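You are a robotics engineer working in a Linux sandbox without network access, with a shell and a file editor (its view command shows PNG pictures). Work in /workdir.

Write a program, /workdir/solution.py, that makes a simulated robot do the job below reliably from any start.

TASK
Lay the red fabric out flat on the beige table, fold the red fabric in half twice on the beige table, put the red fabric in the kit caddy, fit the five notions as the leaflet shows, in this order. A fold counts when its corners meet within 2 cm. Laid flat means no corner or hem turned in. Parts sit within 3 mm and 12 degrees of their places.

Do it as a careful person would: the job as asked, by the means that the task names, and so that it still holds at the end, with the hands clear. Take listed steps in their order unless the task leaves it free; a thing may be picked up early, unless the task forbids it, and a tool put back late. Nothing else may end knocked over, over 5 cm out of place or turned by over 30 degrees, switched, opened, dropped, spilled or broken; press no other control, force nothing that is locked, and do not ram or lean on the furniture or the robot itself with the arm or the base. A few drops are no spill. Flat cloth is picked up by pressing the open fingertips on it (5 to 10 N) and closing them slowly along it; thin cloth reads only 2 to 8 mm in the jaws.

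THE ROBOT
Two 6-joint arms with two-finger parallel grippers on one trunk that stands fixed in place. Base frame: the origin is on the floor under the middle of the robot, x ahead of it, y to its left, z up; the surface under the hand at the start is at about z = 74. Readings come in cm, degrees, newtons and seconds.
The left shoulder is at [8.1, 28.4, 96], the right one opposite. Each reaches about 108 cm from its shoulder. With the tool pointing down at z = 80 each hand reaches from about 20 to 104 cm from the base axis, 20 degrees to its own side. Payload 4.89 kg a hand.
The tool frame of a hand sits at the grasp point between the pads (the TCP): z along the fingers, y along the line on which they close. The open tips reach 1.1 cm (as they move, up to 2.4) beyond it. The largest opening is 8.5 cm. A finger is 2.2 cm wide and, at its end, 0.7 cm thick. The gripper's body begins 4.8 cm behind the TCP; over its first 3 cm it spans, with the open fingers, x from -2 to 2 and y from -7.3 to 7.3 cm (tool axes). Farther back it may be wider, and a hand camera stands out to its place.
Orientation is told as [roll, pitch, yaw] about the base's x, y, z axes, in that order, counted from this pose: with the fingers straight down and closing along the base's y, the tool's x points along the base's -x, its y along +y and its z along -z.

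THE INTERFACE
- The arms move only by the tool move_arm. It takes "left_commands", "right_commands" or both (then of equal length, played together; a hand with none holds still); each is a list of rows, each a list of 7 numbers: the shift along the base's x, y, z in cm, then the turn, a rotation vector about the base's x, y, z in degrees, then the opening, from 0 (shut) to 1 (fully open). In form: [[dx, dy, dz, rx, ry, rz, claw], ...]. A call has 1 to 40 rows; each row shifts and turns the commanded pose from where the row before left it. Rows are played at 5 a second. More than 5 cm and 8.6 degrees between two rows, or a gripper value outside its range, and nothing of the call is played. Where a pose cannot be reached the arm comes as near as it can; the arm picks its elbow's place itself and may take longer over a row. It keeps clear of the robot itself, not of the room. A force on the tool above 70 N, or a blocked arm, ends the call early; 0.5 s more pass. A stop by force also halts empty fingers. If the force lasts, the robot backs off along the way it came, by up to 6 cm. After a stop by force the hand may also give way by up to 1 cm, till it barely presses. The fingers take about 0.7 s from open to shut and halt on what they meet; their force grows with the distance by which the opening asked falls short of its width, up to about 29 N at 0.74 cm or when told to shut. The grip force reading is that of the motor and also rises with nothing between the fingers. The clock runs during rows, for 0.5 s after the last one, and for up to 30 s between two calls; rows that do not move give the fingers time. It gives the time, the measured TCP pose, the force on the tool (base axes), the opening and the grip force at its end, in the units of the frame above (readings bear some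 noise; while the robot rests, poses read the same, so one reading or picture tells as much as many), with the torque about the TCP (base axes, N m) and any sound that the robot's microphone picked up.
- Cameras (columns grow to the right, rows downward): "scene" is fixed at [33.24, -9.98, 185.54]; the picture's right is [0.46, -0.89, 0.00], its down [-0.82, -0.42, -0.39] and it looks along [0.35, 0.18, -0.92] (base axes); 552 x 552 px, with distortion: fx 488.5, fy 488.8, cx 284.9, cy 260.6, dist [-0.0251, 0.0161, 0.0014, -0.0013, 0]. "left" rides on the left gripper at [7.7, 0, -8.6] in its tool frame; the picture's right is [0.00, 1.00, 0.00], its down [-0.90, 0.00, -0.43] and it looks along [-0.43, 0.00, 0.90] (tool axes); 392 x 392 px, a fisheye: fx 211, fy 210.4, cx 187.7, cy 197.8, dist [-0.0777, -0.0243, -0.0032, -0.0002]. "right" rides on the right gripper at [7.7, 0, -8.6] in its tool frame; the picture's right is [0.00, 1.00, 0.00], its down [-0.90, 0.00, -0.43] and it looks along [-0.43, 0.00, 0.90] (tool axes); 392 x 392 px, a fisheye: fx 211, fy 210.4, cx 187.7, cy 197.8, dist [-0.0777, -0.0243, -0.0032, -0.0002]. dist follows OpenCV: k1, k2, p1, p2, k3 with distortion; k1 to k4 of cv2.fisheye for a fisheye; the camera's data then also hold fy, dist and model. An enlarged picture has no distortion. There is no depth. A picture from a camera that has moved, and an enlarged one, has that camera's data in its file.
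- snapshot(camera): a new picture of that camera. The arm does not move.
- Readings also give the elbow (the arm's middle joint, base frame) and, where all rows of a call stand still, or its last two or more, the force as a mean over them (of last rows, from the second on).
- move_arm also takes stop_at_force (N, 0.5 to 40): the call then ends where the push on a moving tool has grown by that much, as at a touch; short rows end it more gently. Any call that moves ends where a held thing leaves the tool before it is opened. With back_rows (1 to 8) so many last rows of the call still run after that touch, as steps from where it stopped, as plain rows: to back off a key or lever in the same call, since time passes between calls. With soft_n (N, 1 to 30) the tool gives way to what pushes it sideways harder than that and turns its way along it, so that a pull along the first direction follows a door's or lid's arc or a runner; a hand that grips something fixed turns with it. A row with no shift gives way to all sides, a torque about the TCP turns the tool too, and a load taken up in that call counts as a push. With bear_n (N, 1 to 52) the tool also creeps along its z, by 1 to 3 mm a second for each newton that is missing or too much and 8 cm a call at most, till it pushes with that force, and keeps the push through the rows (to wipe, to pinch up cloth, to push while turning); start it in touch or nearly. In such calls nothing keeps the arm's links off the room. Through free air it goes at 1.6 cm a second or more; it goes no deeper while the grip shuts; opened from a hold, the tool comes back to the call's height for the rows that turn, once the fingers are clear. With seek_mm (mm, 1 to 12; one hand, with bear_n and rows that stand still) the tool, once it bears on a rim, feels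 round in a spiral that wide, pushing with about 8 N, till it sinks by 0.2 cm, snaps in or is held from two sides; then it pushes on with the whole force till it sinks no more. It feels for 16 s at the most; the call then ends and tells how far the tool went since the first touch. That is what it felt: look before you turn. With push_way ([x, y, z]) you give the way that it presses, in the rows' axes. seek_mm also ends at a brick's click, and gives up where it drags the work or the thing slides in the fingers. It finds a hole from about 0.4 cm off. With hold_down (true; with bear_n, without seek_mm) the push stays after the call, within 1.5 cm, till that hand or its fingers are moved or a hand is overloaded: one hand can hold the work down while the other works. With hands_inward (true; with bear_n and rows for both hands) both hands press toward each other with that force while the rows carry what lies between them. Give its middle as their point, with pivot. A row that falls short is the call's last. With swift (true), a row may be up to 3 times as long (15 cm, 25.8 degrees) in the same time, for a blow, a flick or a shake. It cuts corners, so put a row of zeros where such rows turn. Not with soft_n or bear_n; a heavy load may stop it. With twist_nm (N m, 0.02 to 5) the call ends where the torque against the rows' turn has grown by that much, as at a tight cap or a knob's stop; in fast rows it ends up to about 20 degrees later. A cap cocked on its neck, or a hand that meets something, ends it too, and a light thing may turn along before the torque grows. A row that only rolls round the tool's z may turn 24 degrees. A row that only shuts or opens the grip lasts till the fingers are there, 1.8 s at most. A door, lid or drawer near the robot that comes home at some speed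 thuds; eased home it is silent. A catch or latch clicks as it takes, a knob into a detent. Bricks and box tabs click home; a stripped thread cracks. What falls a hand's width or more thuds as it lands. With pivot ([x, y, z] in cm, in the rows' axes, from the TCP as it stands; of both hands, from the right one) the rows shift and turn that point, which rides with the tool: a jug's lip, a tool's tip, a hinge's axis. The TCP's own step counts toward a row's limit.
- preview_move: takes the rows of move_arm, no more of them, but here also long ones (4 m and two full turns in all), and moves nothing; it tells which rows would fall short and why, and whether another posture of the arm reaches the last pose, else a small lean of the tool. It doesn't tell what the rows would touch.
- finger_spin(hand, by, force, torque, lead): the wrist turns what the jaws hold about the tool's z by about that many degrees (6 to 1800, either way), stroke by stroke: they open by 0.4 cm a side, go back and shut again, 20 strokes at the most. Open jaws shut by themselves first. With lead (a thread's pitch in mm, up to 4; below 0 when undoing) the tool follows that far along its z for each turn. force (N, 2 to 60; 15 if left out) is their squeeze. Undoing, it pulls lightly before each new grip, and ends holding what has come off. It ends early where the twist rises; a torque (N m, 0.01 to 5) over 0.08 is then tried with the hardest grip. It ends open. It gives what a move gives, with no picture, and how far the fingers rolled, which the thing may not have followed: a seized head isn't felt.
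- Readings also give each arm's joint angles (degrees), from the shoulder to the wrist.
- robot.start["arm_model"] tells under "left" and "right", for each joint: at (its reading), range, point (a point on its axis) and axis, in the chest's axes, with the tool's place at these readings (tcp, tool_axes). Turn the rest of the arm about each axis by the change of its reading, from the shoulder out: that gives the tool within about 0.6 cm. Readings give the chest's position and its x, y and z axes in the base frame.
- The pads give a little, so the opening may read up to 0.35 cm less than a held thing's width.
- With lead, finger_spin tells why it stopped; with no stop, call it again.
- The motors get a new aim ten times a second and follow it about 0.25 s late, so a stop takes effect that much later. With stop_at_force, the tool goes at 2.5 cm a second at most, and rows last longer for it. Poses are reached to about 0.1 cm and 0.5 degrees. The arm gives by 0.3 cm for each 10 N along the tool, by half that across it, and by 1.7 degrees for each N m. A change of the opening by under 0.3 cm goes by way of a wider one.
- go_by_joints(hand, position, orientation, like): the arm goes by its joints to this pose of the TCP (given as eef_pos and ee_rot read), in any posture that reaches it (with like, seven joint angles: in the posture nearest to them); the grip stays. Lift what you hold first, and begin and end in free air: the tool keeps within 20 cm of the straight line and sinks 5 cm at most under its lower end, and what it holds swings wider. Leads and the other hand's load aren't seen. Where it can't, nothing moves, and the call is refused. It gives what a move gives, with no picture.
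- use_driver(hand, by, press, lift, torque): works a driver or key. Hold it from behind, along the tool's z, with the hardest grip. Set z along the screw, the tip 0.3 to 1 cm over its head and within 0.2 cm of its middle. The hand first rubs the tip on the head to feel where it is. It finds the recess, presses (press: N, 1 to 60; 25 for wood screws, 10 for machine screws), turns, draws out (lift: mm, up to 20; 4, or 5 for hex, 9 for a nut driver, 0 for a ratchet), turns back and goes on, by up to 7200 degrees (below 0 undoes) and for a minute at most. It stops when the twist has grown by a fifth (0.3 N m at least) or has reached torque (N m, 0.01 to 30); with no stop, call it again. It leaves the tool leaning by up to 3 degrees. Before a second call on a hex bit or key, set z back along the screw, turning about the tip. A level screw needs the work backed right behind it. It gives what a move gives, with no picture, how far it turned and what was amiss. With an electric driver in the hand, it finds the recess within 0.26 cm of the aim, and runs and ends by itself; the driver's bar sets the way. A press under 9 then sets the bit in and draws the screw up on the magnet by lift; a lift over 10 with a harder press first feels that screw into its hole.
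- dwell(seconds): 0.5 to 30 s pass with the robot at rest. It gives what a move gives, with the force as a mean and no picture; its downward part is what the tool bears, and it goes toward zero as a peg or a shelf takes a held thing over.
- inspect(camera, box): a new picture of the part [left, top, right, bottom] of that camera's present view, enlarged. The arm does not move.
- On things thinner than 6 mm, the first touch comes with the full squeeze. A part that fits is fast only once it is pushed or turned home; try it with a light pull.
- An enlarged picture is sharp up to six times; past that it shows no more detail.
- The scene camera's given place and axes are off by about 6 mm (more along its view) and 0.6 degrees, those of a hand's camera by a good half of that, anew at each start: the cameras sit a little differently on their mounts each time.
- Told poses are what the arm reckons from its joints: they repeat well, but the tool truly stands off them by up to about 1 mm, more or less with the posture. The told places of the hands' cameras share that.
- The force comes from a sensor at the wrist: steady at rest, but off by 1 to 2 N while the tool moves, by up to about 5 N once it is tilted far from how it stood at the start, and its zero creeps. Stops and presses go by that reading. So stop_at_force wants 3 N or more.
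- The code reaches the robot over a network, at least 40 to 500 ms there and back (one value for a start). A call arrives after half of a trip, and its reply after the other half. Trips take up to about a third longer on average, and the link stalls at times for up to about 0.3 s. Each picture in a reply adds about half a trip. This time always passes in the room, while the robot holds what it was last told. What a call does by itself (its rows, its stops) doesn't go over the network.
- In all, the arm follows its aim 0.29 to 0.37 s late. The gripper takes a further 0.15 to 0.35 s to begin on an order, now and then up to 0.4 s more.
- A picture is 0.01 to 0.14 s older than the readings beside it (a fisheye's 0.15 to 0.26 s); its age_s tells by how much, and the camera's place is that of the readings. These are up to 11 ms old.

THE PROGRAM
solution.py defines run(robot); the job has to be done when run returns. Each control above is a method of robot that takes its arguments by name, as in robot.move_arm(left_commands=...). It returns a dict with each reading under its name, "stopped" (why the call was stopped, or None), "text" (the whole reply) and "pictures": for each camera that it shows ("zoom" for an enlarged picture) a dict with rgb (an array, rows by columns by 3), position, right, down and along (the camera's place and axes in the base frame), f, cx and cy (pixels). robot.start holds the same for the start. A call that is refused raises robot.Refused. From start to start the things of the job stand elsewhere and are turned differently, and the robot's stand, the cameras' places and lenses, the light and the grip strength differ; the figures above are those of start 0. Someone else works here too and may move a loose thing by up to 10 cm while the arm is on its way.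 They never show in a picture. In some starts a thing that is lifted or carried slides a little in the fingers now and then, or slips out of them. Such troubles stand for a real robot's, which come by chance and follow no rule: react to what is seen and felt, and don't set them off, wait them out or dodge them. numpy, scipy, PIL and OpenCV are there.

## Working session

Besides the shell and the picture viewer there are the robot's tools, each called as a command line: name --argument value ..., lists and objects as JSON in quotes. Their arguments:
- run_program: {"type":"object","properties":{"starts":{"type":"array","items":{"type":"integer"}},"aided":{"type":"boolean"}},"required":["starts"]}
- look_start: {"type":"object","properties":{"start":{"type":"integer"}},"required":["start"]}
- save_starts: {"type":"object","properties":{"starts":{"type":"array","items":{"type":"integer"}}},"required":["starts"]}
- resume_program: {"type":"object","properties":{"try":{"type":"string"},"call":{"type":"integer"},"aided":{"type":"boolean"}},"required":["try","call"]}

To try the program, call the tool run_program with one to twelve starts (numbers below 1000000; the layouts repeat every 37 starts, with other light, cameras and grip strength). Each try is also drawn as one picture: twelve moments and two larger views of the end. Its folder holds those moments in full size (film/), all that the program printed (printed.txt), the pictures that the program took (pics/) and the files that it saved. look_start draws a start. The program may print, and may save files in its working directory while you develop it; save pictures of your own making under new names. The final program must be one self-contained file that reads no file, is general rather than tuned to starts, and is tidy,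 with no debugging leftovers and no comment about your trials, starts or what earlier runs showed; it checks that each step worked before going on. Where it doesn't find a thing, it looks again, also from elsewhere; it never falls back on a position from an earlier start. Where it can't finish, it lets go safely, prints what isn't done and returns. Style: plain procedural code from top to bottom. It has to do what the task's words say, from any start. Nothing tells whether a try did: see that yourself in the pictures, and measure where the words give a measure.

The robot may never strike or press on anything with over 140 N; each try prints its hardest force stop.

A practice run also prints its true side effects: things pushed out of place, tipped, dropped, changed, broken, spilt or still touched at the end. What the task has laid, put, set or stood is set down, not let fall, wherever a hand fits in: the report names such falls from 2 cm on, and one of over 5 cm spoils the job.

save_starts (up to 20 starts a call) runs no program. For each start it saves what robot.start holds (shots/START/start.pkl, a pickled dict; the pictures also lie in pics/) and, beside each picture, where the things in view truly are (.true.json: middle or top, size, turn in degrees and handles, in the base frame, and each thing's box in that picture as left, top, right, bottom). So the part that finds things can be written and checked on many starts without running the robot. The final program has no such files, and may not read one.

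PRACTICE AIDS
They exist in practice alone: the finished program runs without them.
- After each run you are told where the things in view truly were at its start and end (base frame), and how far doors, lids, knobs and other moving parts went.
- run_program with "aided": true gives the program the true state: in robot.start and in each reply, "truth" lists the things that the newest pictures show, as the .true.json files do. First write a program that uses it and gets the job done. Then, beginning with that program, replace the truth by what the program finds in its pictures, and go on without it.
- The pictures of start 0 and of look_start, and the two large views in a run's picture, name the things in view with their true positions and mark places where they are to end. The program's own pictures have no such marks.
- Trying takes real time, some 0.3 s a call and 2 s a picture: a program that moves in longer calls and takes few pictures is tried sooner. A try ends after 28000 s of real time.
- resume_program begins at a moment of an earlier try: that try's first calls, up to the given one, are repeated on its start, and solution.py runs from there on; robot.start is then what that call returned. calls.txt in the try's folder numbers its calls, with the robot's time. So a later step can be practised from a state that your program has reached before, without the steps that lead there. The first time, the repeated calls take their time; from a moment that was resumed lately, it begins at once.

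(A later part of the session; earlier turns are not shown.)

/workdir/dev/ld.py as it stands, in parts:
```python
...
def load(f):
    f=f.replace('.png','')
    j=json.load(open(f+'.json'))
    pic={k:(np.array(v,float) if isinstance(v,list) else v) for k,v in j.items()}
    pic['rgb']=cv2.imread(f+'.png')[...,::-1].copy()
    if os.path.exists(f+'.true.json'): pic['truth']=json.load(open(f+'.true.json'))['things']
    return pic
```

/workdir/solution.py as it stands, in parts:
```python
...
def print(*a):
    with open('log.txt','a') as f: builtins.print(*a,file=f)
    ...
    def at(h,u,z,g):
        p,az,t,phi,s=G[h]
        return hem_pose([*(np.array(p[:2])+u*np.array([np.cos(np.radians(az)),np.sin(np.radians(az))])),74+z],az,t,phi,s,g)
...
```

View /workdir/v/a.png

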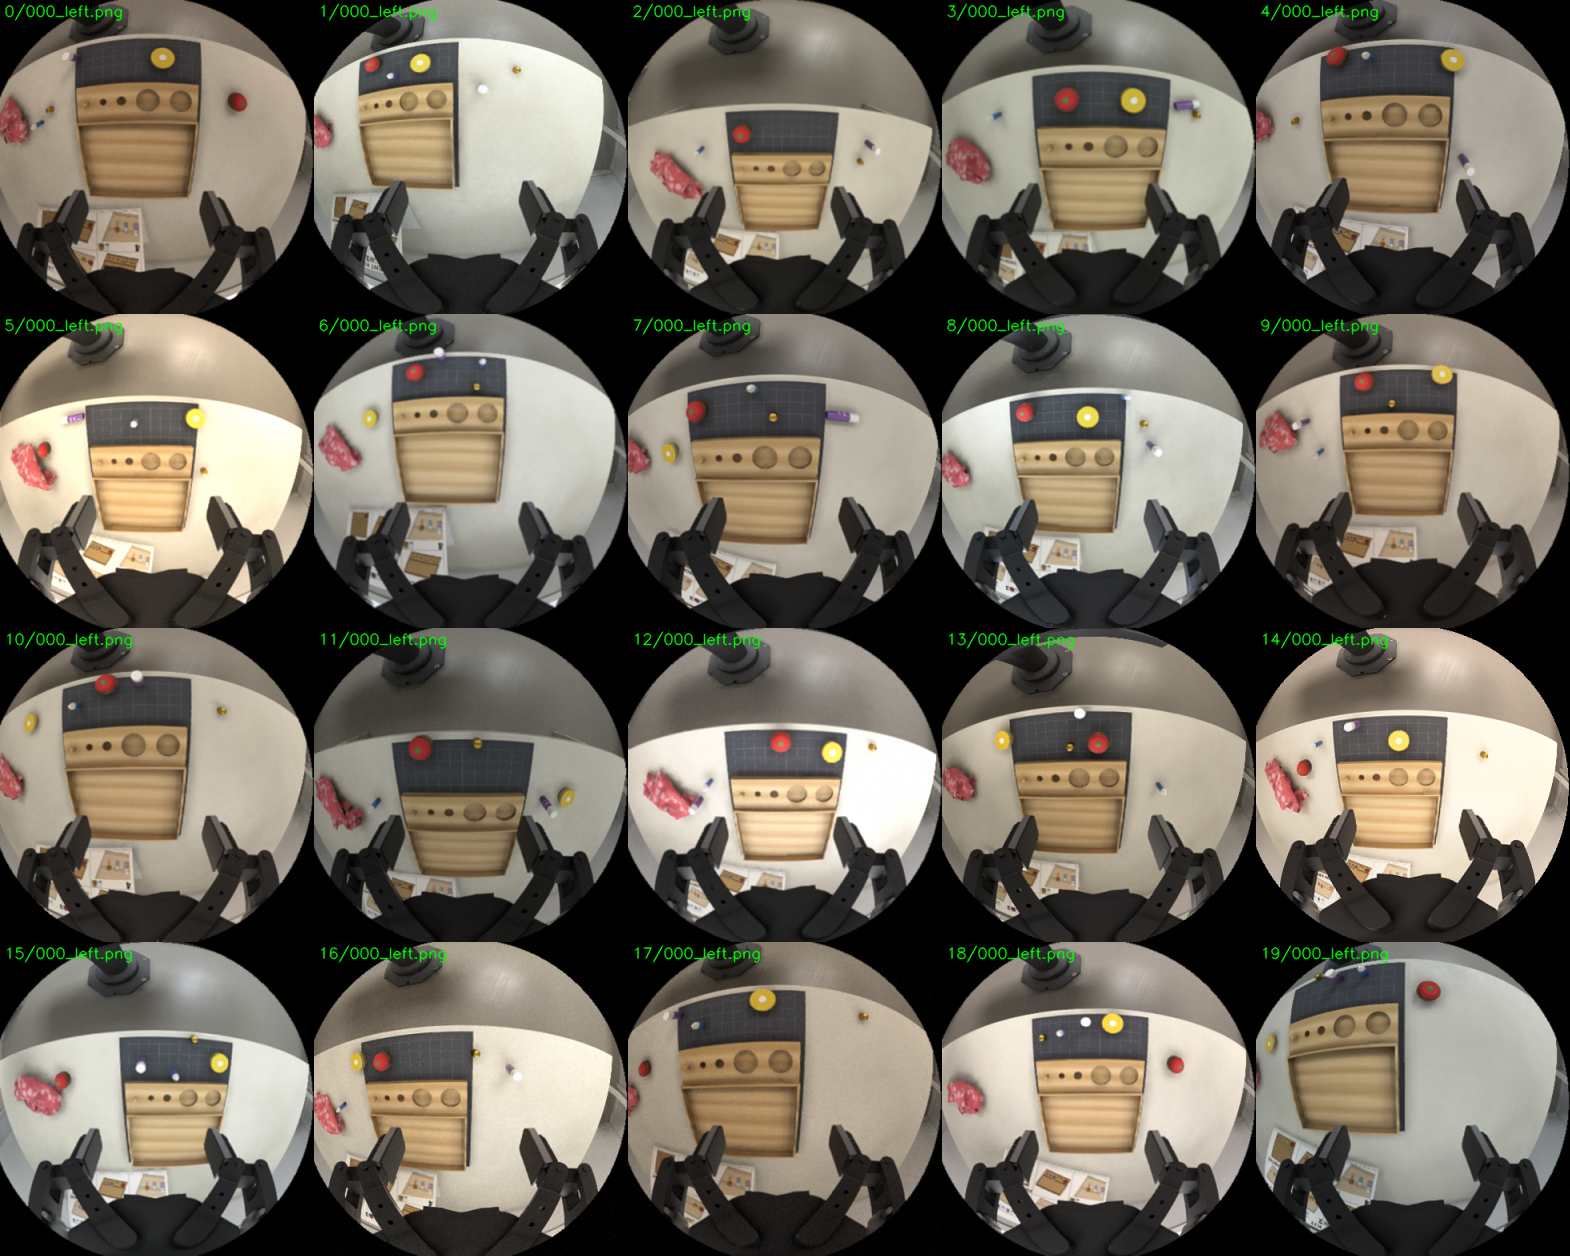

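```bash
mkdir -p /workdir/src && cd /workdir && cat > src/a_base.py <<'E'
"""Lay the red fabric flat, fold it twice, put it in the kit caddy and fit the five notions.

Lengths are in cm, angles in degrees, places in the robot's base frame.
"""
import re

import cv2
import numpy as np
from scipy import ndimage
from scipy.optimize import least_squares
from scipy.spatial.transform import Rotation

HANDS = ("left", "right")
TABLE = 74.0
WIDE = 8.5
UP = np.array([0.0, 0.0, 1.0])

# What the program knows so far: the robot, its last readings and the places it has found.
KNOWN = {}


# ---------------------------------------------------------------- geometry

def rpy(roll=0, pitch=0, yaw=0):
    return Rotation.from_euler("xyz", [roll, pitch, yaw], degrees=True)


def heading(angle):
    """Level unit vector (x, y) at that angle from the base's x."""
    return np.array([np.cos(np.radians(angle)), np.sin(np.radians(angle))])


def angle_of(vector):
    return float(np.degrees(np.arctan2(vector[1], vector[0])))


def wrap(angle, period=360, middle=0):
    return (angle - middle + period / 2) % period - period / 2 + middle


def length(vector):
    return float(np.linalg.norm(vector))


def above(xy, height):
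    """The point that high over the table top."""
    return np.array([xy[0], xy[1], TABLE + height])


def lean(toward, tilt, yaw):
    """Tool orientation: turned by yaw, then tilted so that the fingers point toward an angle."""
    return Rotation.from_rotvec([*(tilt * heading(toward - 90)), 0], degrees=True) * rpy(yaw=yaw)


def placed(pose, points):
    """Points given in a thing's own frame, for the thing at pose (x, y, turn)."""
    return rpy(yaw=pose[2]).apply(points) + [pose[0], pose[1], 0]


def tip_reach(gap):
    """How far the fingertips stand beyond the TCP at that opening."""
    return 2.4 - 5.7 * (1 - np.sqrt(1 - (gap / 11.4 - 0.1) ** 2))


# ---------------------------------------------------------------- moving

def position(hand):
    return np.array(KNOWN["readings"][hand + "_eef_pos"], float)


def orientation(hand):
    return rpy(*KNOWN["readings"][hand + "_ee_rot"])


def opening(hand):
    return KNOWN["readings"][hand + "_opening"]


def play(rows, **options):
    commands = {hand + "_commands": np.array(rows[hand], float).tolist() for hand in rows}
    KNOWN["readings"] = KNOWN["robot"].move_arm(**commands, **options)
    return KNOWN["readings"]


def rows_through(ways, step, turn):
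    """Rows from where the hands are through their waypoints, and the pose that each row ends at."""
    now = {hand: (position(hand), orientation(hand), KNOWN["gap"][hand]) for hand in ways}
    rows, poses = {hand: [] for hand in ways}, {hand: [] for hand in ways}
    for index in range(max(map(len, ways.values()))):
        legs, count = {}, 1
        for hand, way in ways.items():
            given = way[index] if index < len(way) else ()
            given = (given if isinstance(given, tuple) else (given,)) + (None,) * 3
            goal = [old if new is None else new for old, new in zip(now[hand], given)]
            shift = np.array(goal[0], float) - now[hand][0]
            twist = (goal[1] * now[hand][1].inv()).as_rotvec(degrees=True)
            legs[hand] = shift, twist, goal[2]
            count = max(count, int(np.ceil(max(length(shift) / step, length(twist) / turn) - 1e-6)))
        for hand, (shift, twist, gap) in legs.items():
            for _ in range(count):
                turned = Rotation.from_rotvec(twist / count, degrees=True) * now[hand][1]
                now[hand] = (now[hand][0] + shift / count, turned, gap)
                rows[hand].append([*(shift / count), *(twist / count), gap / WIDE])
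                poses[hand].append(now[hand])
    return rows, poses


def move(ways, step=4.5, turn=8, rest=0, **options):
    """Move hands together through waypoints: a place, or a tuple (place, orientation, gap).

    What a waypoint leaves out stays as it is. Tells whether a touch that was asked for ended the move.
    """
    longest = max(map(len, ways.values()))
    ways = {hand: list(way) + [()] * (longest - len(way) + rest) for hand, way in ways.items()}
    while any(ways.values()):
        rows, poses = rows_through(ways, step, turn)
        reply = play({hand: rows[hand][:40] for hand in rows}, **options)
        cut = re.search(r"stopped in row (\d+)", reply["text"])
        done = int(cut.group(1)) if cut else 40
        for hand in ways:
            KNOWN["gap"][hand] = poses[hand][:done][-1][2]
        if "out of reach" in reply["text"]:
            raise RuntimeError("a pose is out of reach")
        if reply["stopped"] and "left the tool" not in reply["text"]:
            if "stop_at_force" in options:
                return True
            raise RuntimeError("an arm met something")
        ways = {hand: poses[hand][done:] for hand in poses}
    return False


def move_exactly(hand, place, turned, gap=None, step=4.5):
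    move({hand: [(place, turned, gap)]}, step, rest=1)
    for _ in range(3):
        askew = np.degrees((turned * orientation(hand).inv()).magnitude())
        if length(position(hand) - place) < 0.04 and askew < 0.4:
            return
        move({hand: [(place, turned)]}, rest=1)


# ---------------------------------------------------------------- cameras

def project(picture, points):
    """Pixels (column, row) at which a picture shows these points."""
    x, y, z = np.moveaxis((np.asarray(points, float) - picture["position"]) @ picture["axes"], -1, 0)
    if picture.get("model") == "fisheye":
        radius = np.hypot(x, y) + 1e-9
        off_axis = np.minimum(np.arctan2(radius, z), 1.4)
        scale = off_axis * np.polyval([*picture["dist"][::-1], 1], off_axis ** 2) / radius
    else:
        scale = 1 / np.maximum(z, 1e-3)
    return np.stack([picture["f"] * x * scale + picture["cx"],
                     picture.get("fy", picture["f"]) * y * scale + picture["cy"]], -1)


def sight(picture, pixel):
    """Direction in which an enlarged picture's pixel looks."""
    way = picture["axes"] @ [pixel[0] - picture["cx"], pixel[1] - picture["cy"], picture["f"]]
    return way / length(way)


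def mounted(picture, mount):
    """The picture with its camera's told place corrected by a shift and turn in the camera's axes."""
    told = picture.get("told", picture["position"])
    axes = np.column_stack([picture["right"], picture["down"], picture["along"]])
    turn = Rotation.from_rotvec(mount[3:], degrees=True).as_matrix()
    return dict(picture, told=told, position=told + axes @ mount[:3], axes=axes @ turn)


def note_cameras(start):
    """Remember how each hand's camera sits on its tool, and its colour cast."""
    for hand in HANDS:
        KNOWN["mount"][hand] = np.zeros(6)
        picture = mounted(start["pictures"][hand], np.zeros(6))
        to_tool = orientation(hand).inv().as_matrix()
        KNOWN["lens"][hand] = dict(picture, axes=to_tool @ picture["axes"],
                                   position=to_tool @ (picture["position"] - position(hand)))
        pixels = picture["rgb"].reshape(-1, 3).astype(float)
        top, bottom = pixels.max(1), pixels.min(1)
        grey = pixels[(top > 60) & (top < 240) & (bottom > 0.7 * top)]
        KNOWN["cast"][hand] = np.median(grey / grey.mean(1, keepdims=True), 0)


def develop(hand, picture):
    balanced = (picture["rgb"] / KNOWN["cast"][hand]).astype(np.float32)
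    return dict(mounted(picture, KNOWN["mount"][hand]), colour=balanced)


def snapshot(hand):
    return develop(hand, KNOWN["robot"].snapshot(camera=hand)["pictures"][hand])


def close_up(hand, middle, half):
    """An enlarged picture of the box that reaches by half (x, y, z) to each side of middle."""
    box = middle + np.array(half) * [[x, y, z] for x in (-1, 0, 1) for y in (-1, 0, 1) for z in (-1, 1)]
    lens = KNOWN["lens"][hand]
    pixels = project(lens, orientation(hand).inv().apply(box - position(hand)))
    size = len(lens["rgb"])
    reach = int(np.clip(np.ptp(pixels, axis=0).max() / 2, size / 12, 0.38 * size))
    column, row = np.clip((pixels.min(0) + pixels.max(0)) / 2, reach, size - reach).astype(int).tolist()
    reply = KNOWN["robot"].inspect(camera=hand, box=[column - reach, row - reach, column + reach, row + reach])
    return develop(hand, reply["pictures"]["zoom"])


def in_view(picture, points):
    """Which of the points a picture shows, leaving out the part that the hand's own fingers can hide."""
    pixels = project(picture, points)
    x, y, z = np.moveaxis((points - picture["position"]) @ picture["axes"], -1, 0)
    framed = np.all((pixels > 1) & (pixels < len(picture["rgb"]) - 2), -1)
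    return framed & (y < 0.2 * z) & (np.hypot(x, y) < 1.9 * z)


def sample(picture, values, points):
    """The values of an image that belongs to the picture, at a 2-d array of points in the room."""
    pixels = project(picture, points).astype(np.float32)
    return cv2.remap(values.astype(np.float32), pixels[..., 0], pixels[..., 1], cv2.INTER_LINEAR)


def grid(low, high, height, cell):
    """Points of a level rectangle: rows run along x, columns along y."""
    x, y = np.meshgrid(np.arange(low[0], high[0], cell), np.arange(low[1], high[1], cell), indexing="ij")
    return np.stack([x, y, np.full_like(x, TABLE + height)], -1)


def begin(robot):
    KNOWN.update(robot=robot, readings=robot.start, mount={}, lens={}, cast={})
    KNOWN["gap"] = {hand: min(opening(hand), WIDE) for hand in HANDS}
    note_cameras(robot.start)

E
cat > dev/shim.py <<'E'

# ---- development shim
import time, pickle, builtins
DBG={'truth':{}, 't0':time.time(),'n':0,'pics':[]}
def log(*a):
    with open('log.txt','a') as f: builtins.print(*[np.round(x,2).tolist() if isinstance(x,(np.ndarray,float)) else x for x in a],file=f)
class Spy:
    def __init__(s,r): s.r=r; s.start=r.start; s.Refused=r.Refused; s.note(r.start)
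    def note(s,r):
        for t in r.get('truth') or []: DBG['truth'][t['name']+('' if 'centre' in t else ' top')]=t
    def __getattr__(s,n):
        def call(**k):
            r=getattr(s.r,n)(**k); s.note(r); DBG['n']+=1
            if n=='move_arm':
                ex=[l[:150] for l in r['text'].split('\n') if not l.startswith(('left_','right_','chest','time_s','left joints','right joints'))]
                log('  #%d t=%.0f'%(DBG['n'],r['time_s']),*['%s%d %s %s F%s o%.2f'%(h[0],len(k[h+'_commands']),r[h+'_eef_pos'],r[h+'_ee_rot'],r[h+'_contact_force'],r[h+'_opening']) for h in HANDS if h+'_commands' in k],*ex)
            for p in (r.get('pictures') or {}).values():
                p['truth']=dict(DBG['truth']); p['call']=DBG['n']; p['hand']=k.get('camera')
            return r
        return call
def true(n):
    for k,t in DBG['truth'].items():
        if n in k and (k.endswith(' top')==n.endswith(' top')): return t
def keep(tag,pic,**more):
    q={k:v for k,v in pic.items() if k!='colour'}; q.update(more,tag=tag,cast=KNOWN['cast'].get(pic.get('hand')),known={k:KNOWN.get(k) for k in('table','caddy')})
    pickle.dump(q,open('k%03d_%s.pkl'%(pic.get('call',0),tag),'wb')); return pic
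def cloth_truth(tag=''):
    t=true('red fabric')
    if t:
        C=np.array(t['own_corners']); log('TRUE',tag,t['own_corners'],' '.join('%d%d:%.1f'%(i,j,np.linalg.norm(C[i]-C[j])) for i,j in((3,0),(2,1),(3,2),(0,1),(3,1),(0,2))),t['lies_open'],t['top_z'])
        return C
E
cat > dev/e.py <<'E'
def run(robot):
    begin(Spy(robot))
    robot=KNOWN['robot']
    c=np.array(true('kit caddy')['centre'][:2]); corner=c-[26.7,74]
    strip=c-[10.5,0]
    L=[(strip+[14,0],24,0,10),(strip+[3,10],22,90,0),(strip+[3,-10],22,-90,0),(strip+[0,-8],11,-90,0),(strip+[0,8],11,90,0)]
    R=[(corner+[22,12],24,0,10),(corner+[12,18],22,80,0),(corner+[8,4],22,-90,0),(corner+[0,4],12,-160,0),(corner+[8,2],11,-90,0)]
    for l,r in zip(L,R):
        move({'left':[(above(l[0],l[1]),rpy(0,l[3],l[2]))],'right':[(above(r[0],r[1]),rpy(0,r[3],r[2]))]},rest=2)
        keep('caddy',close_up('left',above(strip,2),[6,14,0])); keep('table',close_up('right',above(corner+8,0),[11,11,0]))
    move({'right':[(above(corner+[26,20],30),rpy(0,20,0))]},rest=2)
    keep('heap',close_up('right',above(corner+[20,28],0),[20,24,0]))
    move({'right':[(above(corner+[10,5],30),rpy(0,0,0))]})
    for dy in (-24,0,24):
        move({'left':[(above(c+[-8,dy*0.8],24),rpy())]},rest=2)
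        keep('survey',close_up('left',above(c+[-12,dy],2),[17,17,2]))
    for n in ('pincushion','tape','glue pen','chalk','thimble'):
        p=np.array(true(n)['centre'])
        for dy in (-6,6):
            try: move({'left':[(above(p[:2]+[0,dy],11),rpy())]},rest=2)
            except RuntimeError as e: log(e)
            keep(n.split()[-1],close_up('left',above(p,3),[4,4,4]))
    for p in ([60,30,90],[63,35,88],[55,20,90]):
        move_exactly('left',np.array(p,float),rpy(yaw=90))
    log(time.time()-DBG['t0'])
E
cat src/a_base.py dev/shim.py dev/e.py > solution.py
```

```text
(no output)
```

run_program --starts '[0,3,5,7,11,12,13,16,17,19]' --aided true

```text
start 0: the program crashed; ended at 25 s after 13 calls; force stops 0; side effects: none; picture: runs/022_start0/film.png
truly, at the start (base frame, cm): red fabric middle [61.5, -8.0, 76.2], its own corners [[68.5, -11.7, 77.2], [63.1, 2.4, 74.7], [61.7, -11.8, 78.9], [61.6, -22.7, 74.1]], 20% lying open; beige table top [86.5, 32.0, 74.0], turned 90.0 degrees; kit caddy top [75.3, 35.0, 75.1], turned -90.0 degrees; fabric glue pen middle [48.6, 20.8, 77.9], turned -83.0 degrees; round tape measure middle [50.8, 40.8, 75.4], turned -90.0 degrees; brass thimble middle [60.9, 12.0, 75.1], turned 162.0 degrees; pincushion middle [59.4, 59.6, 76.0], turned 153.0 degrees; chalk liner middle [64.2, 8.1, 77.0], turned -170.0 degrees; kit caddy middle [71.2, 35.0, 76.0], turned -90.0 degrees; black class mat middle [66.0, 35.0, 74.1], turned -90.0 degrees
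truly, at the end (base frame, cm): red fabric middle [61.5, -8.0, 76.2], its own corners [[68.5, -11.7, 77.2], [63.1, 2.4, 74.7], [61.7, -11.8, 78.9], [61.6, -22.7, 74.1]], 20% lying open; beige table top [86.5, 32.0, 74.0], turned 90.0 degrees; kit caddy top [75.3, 35.0, 75.1], turned -90.0 degrees; fabric glue pen middle [48.6, 20.8, 77.9], turned -83.0 degrees; round tape measure middle [50.8, 40.8, 75.4], turned -90.0 degrees; brass thimble middle [60.9, 12.0, 75.1], turned 162.0 degrees; pincushion middle [59.4, 59.6, 76.0], turned 153.0 degrees; chalk liner middle [64.2, 8.1, 77.0], turned -170.0 degrees; black class mat middle [66.0, 35.0, 74.1], turned -90.0 degrees; kit caddy middle [71.2, 35.0, 76.0], turned -90.0 degrees
Traceback (most recent call last):
  File "solution.py", line 269, in run
    move({'left':[(above(l[0],l[1]),rpy(0,l[3],l[2]))],'right':[(above(r[0],r[1]),rpy(0,r[3],r[2]))]},rest=2)
    ~~~~^^^^^^^^^^^^^^^^^^^^^^^^^^^^^^^^^^^^^^^^^^^^^^^^^^^^^^^^^^^^^^^^^^^^^^^^^^^^^^^^^^^^^^^^^^^^^^^^^^^^^
  File "solution.py", line 123, in move
    raise RuntimeError("a pose is out of reach")
RuntimeError: a pose is out of reach

start 3: the program crashed; ended at 9 s after 7 calls; force stops 0; side effects: none; picture: runs/022_start3/film.png
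truly, at the start (base frame, cm): red fabric middle [64.8, -15.5, 76.2], its own corners [[72.5, -21.1, 74.3], [65.8, -5.2, 74.6], [66.6, -17.5, 78.7], [63.0, -31.8, 74.1]], 21% lying open; beige table top [86.5, 22.0, 74.0], turned 90.0 degrees; kit caddy top [75.3, 25.0, 75.1], turned -90.0 degrees; fabric glue pen middle [50.3, 44.6, 75.0], turned -166.0 degrees; round tape measure middle [50.8, 30.8, 75.4], turned -90.0 degrees; brass thimble middle [52.3, 47.8, 75.1], turned 164.0 degrees; pincushion middle [50.8, 17.9, 76.3], turned -90.0 degrees; chalk liner middle [52.9, 0.9, 77.0], turned 167.0 degrees; black class mat middle [66.0, 25.0, 74.1], turned -90.0 degrees; kit caddy middle [71.2, 25.0, 76.0], turned -90.0 degrees
truly, at the end (base frame, cm): red fabric middle [64.8, -15.5, 76.2], its own corners [[72.5, -21.1, 74.3], [65.8, -5.2, 74.6], [66.6, -17.5, 78.7], [63.0, -31.8, 74.1]], 21% lying open; beige table top [86.5, 22.0, 74.0], turned 90.0 degrees; kit caddy top [75.3, 25.0, 75.1], turned -90.0 degrees; fabric glue pen middle [50.3, 44.6, 75.0], turned -166.0 degrees; round tape measure middle [50.8, 30.8, 75.4], turned -90.0 degrees; brass thimble middle [52.3, 47.8, 75.1], turned 164.0 degrees; pincushion middle [50.8, 17.9, 76.3], turned -90.0 degrees; chalk liner middle [52.9, 0.9, 77.0], turned 167.0 degrees; kit caddy middle [71.2, 25.0, 76.0], turned -90.0 degrees; black class mat middle [66.0, 25.0, 74.1], turned -90.0 degrees
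Traceback (most recent call last):
  File "solution.py", line 269, in run
    move({'left':[(above(l[0],l[1]),rpy(0,l[3],l[2]))],'right':[(above(r[0],r[1]),rpy(0,r[3],r[2]))]},rest=2)
    ~~~~^^^^^^^^^^^^^^^^^^^^^^^^^^^^^^^^^^^^^^^^^^^^^^^^^^^^^^^^^^^^^^^^^^^^^^^^^^^^^^^^^^^^^^^^^^^^^^^^^^^^^
  File "solution.py", line 123, in move
    raise RuntimeError("a pose is out of reach")
RuntimeError: a pose is out of reach

start 5: the program crashed; ended at 18 s after 13 calls; force stops 0; side effects: none; picture: runs/022_start5/film.png
truly, at the start (base frame, cm): red fabric middle [72.8, 0.6, 76.4], its own corners [[78.7, -5.5, 74.7], [77.2, 11.6, 74.3], [72.8, -5.3, 79.0], [64.8, -12.8, 74.1]], 20% lying open; beige table top [96.5, 37.0, 74.0], turned 90.0 degrees; kit caddy top [85.3, 40.0, 75.1], turned -90.0 degrees; fabric glue pen middle [58.1, 21.1, 75.0], turned -176.0 degrees; round tape measure middle [58.9, 53.8, 75.4], turned -94.0 degrees; brass thimble middle [74.1, 58.0, 75.1], turned 150.0 degrees; pincushion middle [66.5, 9.0, 76.0], turned 58.0 degrees; chalk liner middle [60.4, 38.7, 77.3], turned -69.0 degrees; black class mat middle [76.0, 40.0, 74.1], turned -90.0 degrees; kit caddy middle [81.2, 40.0, 76.0], turned -90.0 degrees
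truly, at the end (base frame, cm): red fabric middle [72.8, 0.6, 76.4], its own corners [[78.7, -5.5, 74.7], [77.2, 11.6, 74.3], [72.8, -5.3, 79.0], [64.8, -12.8, 74.1]], 20% lying open; beige table top [96.5, 37.0, 74.0], turned 90.0 degrees; kit caddy top [85.3, 40.0, 75.1], turned -90.0 degrees; fabric glue pen middle [58.1, 21.1, 75.0], turned -176.0 degrees; round tape measure middle [58.9, 53.8, 75.4], turned -94.0 degrees; brass thimble middle [74.1, 58.0, 75.1], turned 150.0 degrees; pincushion middle [66.5, 9.0, 76.0], turned 58.0 degrees; chalk liner middle [60.4, 38.7, 77.3], turned -69.0 degrees; black class mat middle [76.0, 40.0, 74.1], turned -90.0 degrees; kit caddy middle [81.2, 40.0, 76.0], turned -90.0 degrees; leaflet middle [112.5, 21.6, 87.3], turned -102.0 degrees
Traceback (most recent call last):
  File "solution.py", line 269, in run
    move({'left':[(above(l[0],l[1]),rpy(0,l[3],l[2]))],'right':[(above(r[0],r[1]),rpy(0,r[3],r[2]))]},rest=2)
    ~~~~^^^^^^^^^^^^^^^^^^^^^^^^^^^^^^^^^^^^^^^^^^^^^^^^^^^^^^^^^^^^^^^^^^^^^^^^^^^^^^^^^^^^^^^^^^^^^^^^^^^^^
  File "solution.py", line 123, in move
    raise RuntimeError("a pose is out of reach")
RuntimeError: a pose is out of reach

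start 7: the program crashed; ended at 11 s after 7 calls; force stops 0; side effects: none; picture: runs/022_start7/film.png
truly, at the start (base frame, cm): red fabric middle [68.1, -12.9, 76.4], its own corners [[74.7, -16.6, 76.0], [67.2, -3.0, 74.8], [70.3, -15.9, 79.8], [68.1, -28.7, 74.1]], 18% lying open; beige table top [96.5, 27.0, 74.0], turned 90.0 degrees; kit caddy top [85.3, 30.0, 75.1], turned -90.0 degrees; fabric glue pen middle [61.8, 48.6, 75.0], turned 0.0 degrees; round tape measure middle [68.9, 8.6, 75.1], turned 121.0 degrees; brass thimble middle [62.5, 34.4, 75.4], turned -14.0 degrees; pincushion middle [59.9, 18.4, 76.3], turned 143.0 degrees; chalk liner middle [56.8, 30.7, 77.3], turned -24.0 degrees; black class mat middle [76.0, 30.0, 74.1], turned -90.0 degrees; kit caddy middle [81.2, 30.0, 76.0], turned -90.0 degrees
truly, at the end (base frame, cm): red fabric middle [68.1, -12.9, 76.4], its own corners [[74.7, -16.6, 76.0], [67.2, -3.0, 74.8], [70.3, -15.9, 79.8], [68.1, -28.7, 74.1]], 18% lying open; beige table top [96.5, 27.0, 74.0], turned 90.0 degrees; kit caddy top [85.3, 30.0, 75.1], turned -90.0 degrees; fabric glue pen middle [61.8, 48.6, 75.0], turned 0.0 degrees; round tape measure middle [68.9, 8.6, 75.1], turned 121.0 degrees; brass thimble middle [62.5, 34.4, 75.4], turned -14.0 degrees; pincushion middle [59.9, 18.4, 76.3], turned 143.0 degrees; chalk liner middle [56.8, 30.7, 77.3], turned -24.0 degrees; kit caddy middle [81.2, 30.0, 76.0], turned -90.0 degrees; black class mat middle [76.0, 30.0, 74.1], turned -90.0 degrees
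Traceback (most recent call last):
  File "solution.py", line 269, in run
    move({'left':[(above(l[0],l[1]),rpy(0,l[3],l[2]))],'right':[(above(r[0],r[1]),rpy(0,r[3],r[2]))]},rest=2)
    ~~~~^^^^^^^^^^^^^^^^^^^^^^^^^^^^^^^^^^^^^^^^^^^^^^^^^^^^^^^^^^^^^^^^^^^^^^^^^^^^^^^^^^^^^^^^^^^^^^^^^^^^^
  File "solution.py", line 123, in move
    raise RuntimeError("a pose is out of reach")
RuntimeError: a pose is out of reach

start 11: the program crashed; ended at 10 s after 7 calls; force stops 0; side effects: none; picture: runs/022_start11/film.png
truly, at the start (base frame, cm): red fabric middle [65.9, -4.6, 76.5], its own corners [[71.4, -10.1, 74.9], [70.6, 6.9, 76.3], [69.0, -8.9, 77.1], [58.1, -18.8, 74.1]], 19% lying open; beige table top [91.5, 32.0, 74.0], turned 90.0 degrees; kit caddy top [80.3, 35.0, 75.1], turned -90.0 degrees; fabric glue pen middle [63.6, 54.7, 77.6], turned -39.0 degrees; round tape measure middle [62.7, 61.7, 75.1], turned -21.0 degrees; brass thimble middle [50.5, 37.8, 75.4], turned 105.0 degrees; pincushion middle [51.1, 27.0, 76.3], turned -139.0 degrees; chalk liner middle [64.1, 13.6, 77.0], turned 80.0 degrees; black class mat middle [71.0, 35.0, 74.1], turned -90.0 degrees; kit caddy middle [76.2, 35.0, 76.0], turned -90.0 degrees
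truly, at the end (base frame, cm): red fabric middle [65.9, -4.6, 76.5], its own corners [[71.4, -10.1, 74.9], [70.6, 6.9, 76.3], [69.0, -8.9, 77.1], [58.1, -18.8, 74.1]], 19% lying open; beige table top [91.5, 32.0, 74.0], turned 90.0 degrees; kit caddy top [80.3, 35.0, 75.1], turned -90.0 degrees; fabric glue pen middle [63.6, 54.7, 77.6], turned -39.0 degrees; round tape measure middle [62.7, 61.7, 75.1], turned -21.0 degrees; brass thimble middle [50.5, 37.8, 75.4], turned 105.0 degrees; pincushion middle [51.1, 27.0, 76.3], turned -139.0 degrees; chalk liner middle [64.1, 13.6, 77.0], turned 80.0 degrees; kit caddy middle [76.2, 35.0, 76.0], turned -90.0 degrees; black class mat middle [71.0, 35.0, 74.1], turned -90.0 degrees
Traceback (most recent call last):
  File "solution.py", line 269, in run
    move({'left':[(above(l[0],l[1]),rpy(0,l[3],l[2]))],'right':[(above(r[0],r[1]),rpy(0,r[3],r[2]))]},rest=2)
    ~~~~^^^^^^^^^^^^^^^^^^^^^^^^^^^^^^^^^^^^^^^^^^^^^^^^^^^^^^^^^^^^^^^^^^^^^^^^^^^^^^^^^^^^^^^^^^^^^^^^^^^^^
  File "solution.py", line 123, in move
    raise RuntimeError("a pose is out of reach")
RuntimeError: a pose is out of reach

start 12: the program crashed; ended at 12 s after 7 calls; force stops 0; side effects: none; picture: runs/022_start12/film.png
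truly, at the start (base frame, cm): red fabric middle [67.4, -7.9, 76.3], its own corners [[72.6, -13.9, 75.8], [69.8, 4.3, 74.2], [68.0, -12.8, 79.3], [63.4, -22.3, 74.1]], 19% lying open; beige table top [91.5, 27.0, 74.0], turned 90.0 degrees; kit caddy top [80.3, 30.0, 75.1], turned -90.0 degrees; fabric glue pen middle [68.7, 5.3, 77.6], turned 121.0 degrees; round tape measure middle [54.7, 40.6, 75.4], turned -54.0 degrees; brass thimble middle [52.6, 52.9, 75.1], turned -92.0 degrees; pincushion middle [52.6, 28.5, 76.3], turned 12.0 degrees; chalk liner middle [62.9, 9.9, 77.0], turned 21.0 degrees; black class mat middle [71.0, 30.0, 74.1], turned -90.0 degrees; kit caddy middle [76.2, 30.0, 76.0], turned -90.0 degrees
truly, at the end (base frame, cm): red fabric middle [67.4, -7.9, 76.3], its own corners [[72.6, -13.9, 75.8], [69.8, 4.3, 74.2], [68.0, -12.8, 79.3], [63.4, -22.3, 74.1]], 19% lying open; beige table top [91.5, 27.0, 74.0], turned 90.0 degrees; kit caddy top [80.3, 30.0, 75.1], turned -90.0 degrees; fabric glue pen middle [68.7, 5.3, 77.6], turned 121.0 degrees; round tape measure middle [54.7, 40.6, 75.4], turned -54.0 degrees; brass thimble middle [52.6, 52.9, 75.1], turned -92.0 degrees; pincushion middle [52.6, 28.5, 76.3], turned 12.0 degrees; chalk liner middle [62.9, 9.9, 77.0], turned 21.0 degrees; kit caddy middle [76.2, 30.0, 76.0], turned -90.0 degrees; black class mat middle [71.0, 30.0, 74.1], turned -90.0 degrees
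Traceback (most recent call last):
  File "solution.py", line 269, in run
    move({'left':[(above(l[0],l[1]),rpy(0,l[3],l[2]))],'right':[(above(r[0],r[1]),rpy(0,r[3],r[2]))]},rest=2)
    ~~~~^^^^^^^^^^^^^^^^^^^^^^^^^^^^^^^^^^^^^^^^^^^^^^^^^^^^^^^^^^^^^^^^^^^^^^^^^^^^^^^^^^^^^^^^^^^^^^^^^^^^^
  File "solution.py", line 123, in move
    raise RuntimeError("a pose is out of reach")
RuntimeError: a pose is out of reach

start 13: the program crashed; ended at 12 s after 7 calls; force stops 0; side effects: none; picture: runs/022_start13/film.png
truly, at the start (base frame, cm): red fabric middle [56.7, -12.3, 76.4], its own corners [[63.1, -17.4, 76.3], [56.0, -0.3, 74.8], [60.0, -13.4, 79.8], [53.1, -27.8, 74.1]], 19% lying open; beige table top [81.5, 27.0, 74.0], turned 90.0 degrees; kit caddy top [70.3, 30.0, 75.1], turned -90.0 degrees; fabric glue pen middle [40.5, 33.5, 77.9], turned -2.0 degrees; round tape measure middle [45.1, 13.5, 75.3], turned 48.0 degrees; brass thimble middle [48.2, 30.8, 75.4], turned 158.0 degrees; pincushion middle [47.2, 37.1, 76.3], turned 103.0 degrees; chalk liner middle [58.3, 53.5, 77.0], turned -129.0 degrees; black class mat middle [61.0, 30.0, 74.1], turned -90.0 degrees; kit caddy middle [66.2, 30.0, 76.0], turned -90.0 degrees
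truly, at the end (base frame, cm): red fabric middle [56.7, -12.3, 76.4], its own corners [[63.1, -17.4, 76.3], [56.0, -0.3, 74.8], [60.0, -13.4, 79.8], [53.1, -27.8, 74.1]], 19% lying open; beige table top [81.5, 27.0, 74.0], turned 90.0 degrees; kit caddy top [70.3, 30.0, 75.1], turned -90.0 degrees; fabric glue pen middle [40.5, 33.5, 77.9], turned -2.0 degrees; round tape measure middle [45.1, 13.5, 75.3], turned 48.0 degrees; brass thimble middle [48.2, 30.8, 75.4], turned 158.0 degrees; pincushion middle [47.2, 37.1, 76.3], turned 103.0 degrees; chalk liner middle [58.3, 53.5, 77.0], turned -129.0 degrees; kit caddy middle [66.2, 30.0, 76.0], turned -90.0 degrees; black class mat middle [61.0, 30.0, 74.1], turned -90.0 degrees
Traceback (most recent call last):
  File "solution.py", line 269, in run
    move({'left':[(above(l[0],l[1]),rpy(0,l[3],l[2]))],'right':[(above(r[0],r[1]),rpy(0,r[3],r[2]))]},rest=2)
    ~~~~^^^^^^^^^^^^^^^^^^^^^^^^^^^^^^^^^^^^^^^^^^^^^^^^^^^^^^^^^^^^^^^^^^^^^^^^^^^^^^^^^^^^^^^^^^^^^^^^^^^^^
  File "solution.py", line 123, in move
    raise RuntimeError("a pose is out of reach")
RuntimeError: a pose is out of reach

start 16: the program crashed; ended at 3 s after 1 calls; force stops 0; side effects: none; picture: runs/022_start16/film.png
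truly, at the start (base frame, cm): red fabric middle [83.6, -15.5, 76.2], its own corners [[88.9, -21.0, 76.0], [85.4, -6.0, 74.6], [80.5, -19.4, 79.1], [75.9, -30.0, 74.1]], 20% lying open; beige table top [101.5, 22.0, 74.0], turned 90.0 degrees; kit caddy top [90.3, 25.0, 75.1], turned -90.0 degrees; fabric glue pen middle [68.6, 48.8, 77.6], turned 111.0 degrees; round tape measure middle [65.0, 9.2, 75.3], turned -61.0 degrees; brass thimble middle [65.1, 40.6, 75.3], turned 125.0 degrees; pincushion middle [65.8, 17.9, 76.3], turned -90.0 degrees; chalk liner middle [78.6, -1.6, 77.0], turned -139.0 degrees; black class mat middle [81.0, 25.0, 74.1], turned -90.0 degrees; kit caddy middle [86.2, 25.0, 76.0], turned -90.0 degrees
truly, at the end (base frame, cm): red fabric middle [83.6, -15.5, 76.2], its own corners [[88.9, -21.0, 76.0], [85.4, -6.0, 74.6], [80.5, -19.4, 79.1], [75.9, -30.0, 74.1]], 20% lying open; beige table top [101.5, 22.0, 74.0], turned 90.0 degrees; kit caddy top [90.3, 25.0, 75.1], turned -90.0 degrees; fabric glue pen middle [68.6, 48.8, 77.6], turned 111.0 degrees; round tape measure middle [65.0, 9.2, 75.3], turned -61.0 degrees; brass thimble middle [65.1, 40.6, 75.3], turned 125.0 degrees; pincushion middle [65.8, 17.9, 76.3], turned -90.0 degrees; chalk liner middle [78.6, -1.6, 77.0], turned -139.0 degrees; kit caddy middle [86.2, 25.0, 76.0], turned -90.0 degrees; black class mat middle [81.0, 25.0, 74.1], turned -90.0 degrees; leaflet middle [113.9, 7.1, 87.3], turned -92.0 degrees
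Traceback (most recent call last):
  File "solution.py", line 269, in run
    move({'left':[(above(l[0],l[1]),rpy(0,l[3],l[2]))],'right':[(above(r[0],r[1]),rpy(0,r[3],r[2]))]},rest=2)
    ~~~~^^^^^^^^^^^^^^^^^^^^^^^^^^^^^^^^^^^^^^^^^^^^^^^^^^^^^^^^^^^^^^^^^^^^^^^^^^^^^^^^^^^^^^^^^^^^^^^^^^^^^
  File "solution.py", line 123, in move
    raise RuntimeError("a pose is out of reach")
RuntimeError: a pose is out of reach

start 17: the program crashed; ended at 11 s after 7 calls; force stops 0; side effects: none; picture: runs/022_start17/film.png
truly, at the start (base frame, cm): red fabric middle [78.4, -24.2, 76.4], its own corners [[87.4, -27.1, 75.1], [73.5, -16.4, 75.6], [82.8, -26.3, 77.5], [82.9, -38.8, 74.1]], 18% lying open; beige table top [96.5, 22.0, 74.0], turned 90.0 degrees; kit caddy top [85.3, 25.0, 75.1], turned -90.0 degrees; fabric glue pen middle [57.5, 11.3, 77.9], turned 66.0 degrees; round tape measure middle [57.6, 31.3, 75.4], turned -57.0 degrees; brass thimble middle [59.0, 53.5, 75.1], turned 107.0 degrees; pincushion middle [69.3, -4.4, 76.0], turned 141.0 degrees; chalk liner middle [61.6, 18.0, 77.3], turned -96.0 degrees; black class mat middle [76.0, 25.0, 74.1], turned -90.0 degrees; kit caddy middle [81.2, 25.0, 76.0], turned -90.0 degrees
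truly, at the end (base frame, cm): red fabric middle [78.4, -24.2, 76.4], its own corners [[87.4, -27.1, 75.1], [73.5, -16.4, 75.6], [82.8, -26.3, 77.5], [82.9, -38.8, 74.1]], 18% lying open; beige table top [96.5, 22.0, 74.0], turned 90.0 degrees; kit caddy top [85.3, 25.0, 75.1], turned -90.0 degrees; fabric glue pen middle [57.5, 11.3, 77.9], turned 66.0 degrees; round tape measure middle [57.6, 31.3, 75.4], turned -57.0 degrees; brass thimble middle [59.0, 53.5, 75.1], turned 107.0 degrees; pincushion middle [69.3, -4.4, 76.0], turned 141.0 degrees; chalk liner middle [61.6, 18.0, 77.3], turned -96.0 degrees; kit caddy middle [81.2, 25.0, 76.0], turned -90.0 degrees; black class mat middle [76.0, 25.0, 74.1], turned -90.0 degrees; leaflet middle [111.0, 5.4, 87.3], turned -94.0 degrees
Traceback (most recent call last):
  File "solution.py", line 269, in run
    move({'left':[(above(l[0],l[1]),rpy(0,l[3],l[2]))],'right':[(above(r[0],r[1]),rpy(0,r[3],r[2]))]},rest=2)
    ~~~~^^^^^^^^^^^^^^^^^^^^^^^^^^^^^^^^^^^^^^^^^^^^^^^^^^^^^^^^^^^^^^^^^^^^^^^^^^^^^^^^^^^^^^^^^^^^^^^^^^^^^
  File "solution.py", line 123, in move
    raise RuntimeError("a pose is out of reach")
RuntimeError: a pose is out of reach

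start 19: the program crashed; ended at 18 s after 13 calls; force stops 0; side effects: none; picture: runs/022_start19/film.png
truly, at the start (base frame, cm): red fabric middle [67.3, -19.6, 76.2], its own corners [[74.5, -24.1, 75.7], [63.4, -9.4, 75.4], [68.3, -22.7, 78.7], [67.7, -35.6, 74.1]], 19% lying open; beige table top [86.5, 22.0, 74.0], turned 90.0 degrees; kit caddy top [75.3, 25.0, 75.1], turned -90.0 degrees; fabric glue pen middle [47.7, 25.4, 77.9], turned 9.0 degrees; round tape measure middle [59.5, 1.3, 75.1], turned -128.0 degrees; brass thimble middle [44.4, 18.9, 75.3], turned 121.0 degrees; pincushion middle [53.5, 44.7, 76.0], turned -54.0 degrees; chalk liner middle [47.9, 31.5, 77.3], turned -148.0 degrees; kit caddy middle [71.2, 25.0, 76.0], turned -90.0 degrees; black class mat middle [66.0, 25.0, 74.1], turned -90.0 degrees
truly, at the end (base frame, cm): red fabric middle [67.3, -19.6, 76.2], its own corners [[74.5, -24.1, 75.7], [63.4, -9.4, 75.4], [68.3, -22.7, 78.7], [67.7, -35.6, 74.1]], 19% lying open; beige table top [86.5, 22.0, 74.0], turned 90.0 degrees; kit caddy top [75.3, 25.0, 75.1], turned -90.0 degrees; fabric glue pen middle [47.7, 25.4, 77.9], turned 9.0 degrees; round tape measure middle [59.5, 1.3, 75.1], turned -128.0 degrees; brass thimble middle [44.4, 18.9, 75.3], turned 121.0 degrees; pincushion middle [53.5, 44.7, 76.0], turned -54.0 degrees; chalk liner middle [47.9, 31.5, 77.3], turned -148.0 degrees; black class mat middle [66.0, 25.0, 74.1], turned -90.0 degrees; kit caddy middle [71.2, 25.0, 76.0], turned -90.0 degrees
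Traceback (most recent call last):
  File "solution.py", line 269, in run
    move({'left':[(above(l[0],l[1]),rpy(0,l[3],l[2]))],'right':[(above(r[0],r[1]),rpy(0,r[3],r[2]))]},rest=2)
    ~~~~^^^^^^^^^^^^^^^^^^^^^^^^^^^^^^^^^^^^^^^^^^^^^^^^^^^^^^^^^^^^^^^^^^^^^^^^^^^^^^^^^^^^^^^^^^^^^^^^^^^^^
  File "solution.py", line 123, in move
    raise RuntimeError("a pose is out of reach")
RuntimeError: a pose is out of reach
```

```bash
cd /workdir && for r in runs/022_*; do echo $r $(tail -1 $r/log.txt | sed -E 's/F\[[^]]*\] o[0-9.]+//g; s/out of reach, approached as far as the arm can//'); done; python3 -c "
import pickle
a=pickle.load(open('shots/0/start.pkl','rb'))['arm_model']
for h in a: print(h,a[h]['range'],a[h]['at'],a[h]['point'])"
```

```text
runs/022_start0 #13 t=24 l25 [60.76, 33.96, 84.99] [0.0, -0.2, -169.7] r25 [48.35, -35.97, 85.53] [0.1, -0.1, -126.8] left hand : row 11 (row 11: joint 6 at its end (1 is at the shoulder); short by 0.6 cm and 7.0 degrees)
runs/022_start11 #7 t=10 l25 [68.71, 35.0, 96.02] [0.2, -0.1, -178.8] r25 [59.56, -28.33, 96.0] [0.2, -0.2, -8.9] left hand : row 12 (row 12: joint 6 at its end (1 is at the shoulder); short by 0.4 cm and 2.0 degrees)
runs/022_start12 #7 t=12 l25 [68.77, 30.29, 95.99] [-0.2, -0.1, 176.8] r25 [59.41, -33.32, 96.06] [0.1, -0.2, -9.0] left hand : row 12 (row 12: joint 6 at its end (1 is at the shoulder); short by 0.8 cm and 7.0 degrees)
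runs/022_start13 #7 t=12 l25 [58.69, 30.34, 96.03] [0.2, 0.0, 177.3] r25 [49.42, -33.34, 95.94] [0.2, -0.2, -8.7] left hand : row 12 (row 12: joint 6 at its end (1 is at the shoulder); short by 0.8 cm and 7.0 degrees)
runs/022_start16 #1 t=2 l9 [88.26, 25.72, 98.35] [0.0, 9.1, 0.1] r9 [81.51, -37.08, 97.92] [0.0, 10.1, 0.0] left hand : row 7 (row 7: joint 3 at its end (1 is at the shoulder); short by 1.7 cm and 1.0 degrees)
runs/022_start17 #7 t=11 l25 [73.67, 25.77, 96.03] [0.2, 0.1, 173.1] r25 [64.67, -37.76, 95.96] [0.1, -0.1, -1.2] left hand : row 11 (row 11: joint 6 at its end (1 is at the shoulder); short by 0.4 cm and 3.0 degrees)
runs/022_start19 #13 t=18 l25 [60.66, 24.84, 85.01] [-0.2, 0.1, -179.4] r25 [48.69, -46.15, 85.54] [-0.1, 0.2, -123.6] left hand : row 12 (row 12: joint 6 at its end (1 is at the shoulder); short by 0.5 cm and 5.0 degrees)
runs/022_start3 #7 t=9 l25 [63.79, 25.82, 95.98] [-0.1, -0.1, 172.5] r25 [54.54, -37.73, 95.95] [0.0, -0.2, -1.4] left hand : row 11 (row 11: joint 6 at its end (1 is at the shoulder); short by 0.4 cm and 3.0 degrees)
runs/022_start5 #13 t=18 l25 [70.69, 38.75, 85.02] [-0.7, 0.2, -166.5] r25 [58.31, -30.95, 85.54] [-0.3, 0.1, -126.8] left hand : row 11 (row 11: joint 6 at its end (1 is at the shoulder); short by 0.8 cm and 8.0 degrees)
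runs/022_start7 #7 t=11 l25 [73.66, 30.33, 96.08] [0.2, -0.3, 177.1] r25 [64.49, -33.26, 96.02] [0.2, 0.0, -8.7] left hand : row 12 (row 12: joint 6 at its end (1 is at the shoulder); short by 0.8 cm and 7.0 degrees)
left [[-170.0, 170.0], [-95.0, 112.0], [0.0, 0.0], [2.0, 164.0], [-66.0, 273.0], [-170.0, 170.0], [-175.0, 175.0]] [-8.84, 12.85, 0.0, 90.58, 103.42, 90.01, -8.85] [[6.0, 42.0, 0.0], [8.12, 28.36, 0.0], [8.12, 28.36, 0.0], [15.45, 42.76, 41.44], [53.12, 48.62, 32.33], [55.07, 36.07, 32.33], [64.95, 37.61, 22.33]]
right [[-170.0, 170.0], [-95.0, 112.0], [0.0, 0.0], [2.0, 164.0], [-66.0, 273.0], [-170.0, 170.0], [-175.0, 175.0]] [13.31, 6.51, 0.0, 102.34, 108.87, 89.96, 13.35] [[6.0, -42.0, 0.0], [2.82, -28.57, 0.0], [2.82, -28.57, 0.0], [10.53, -40.21, 42.23], [46.63, -31.67, 29.56], [43.71, -19.31, 29.56], [53.44, -17.0, 19.56]]
```

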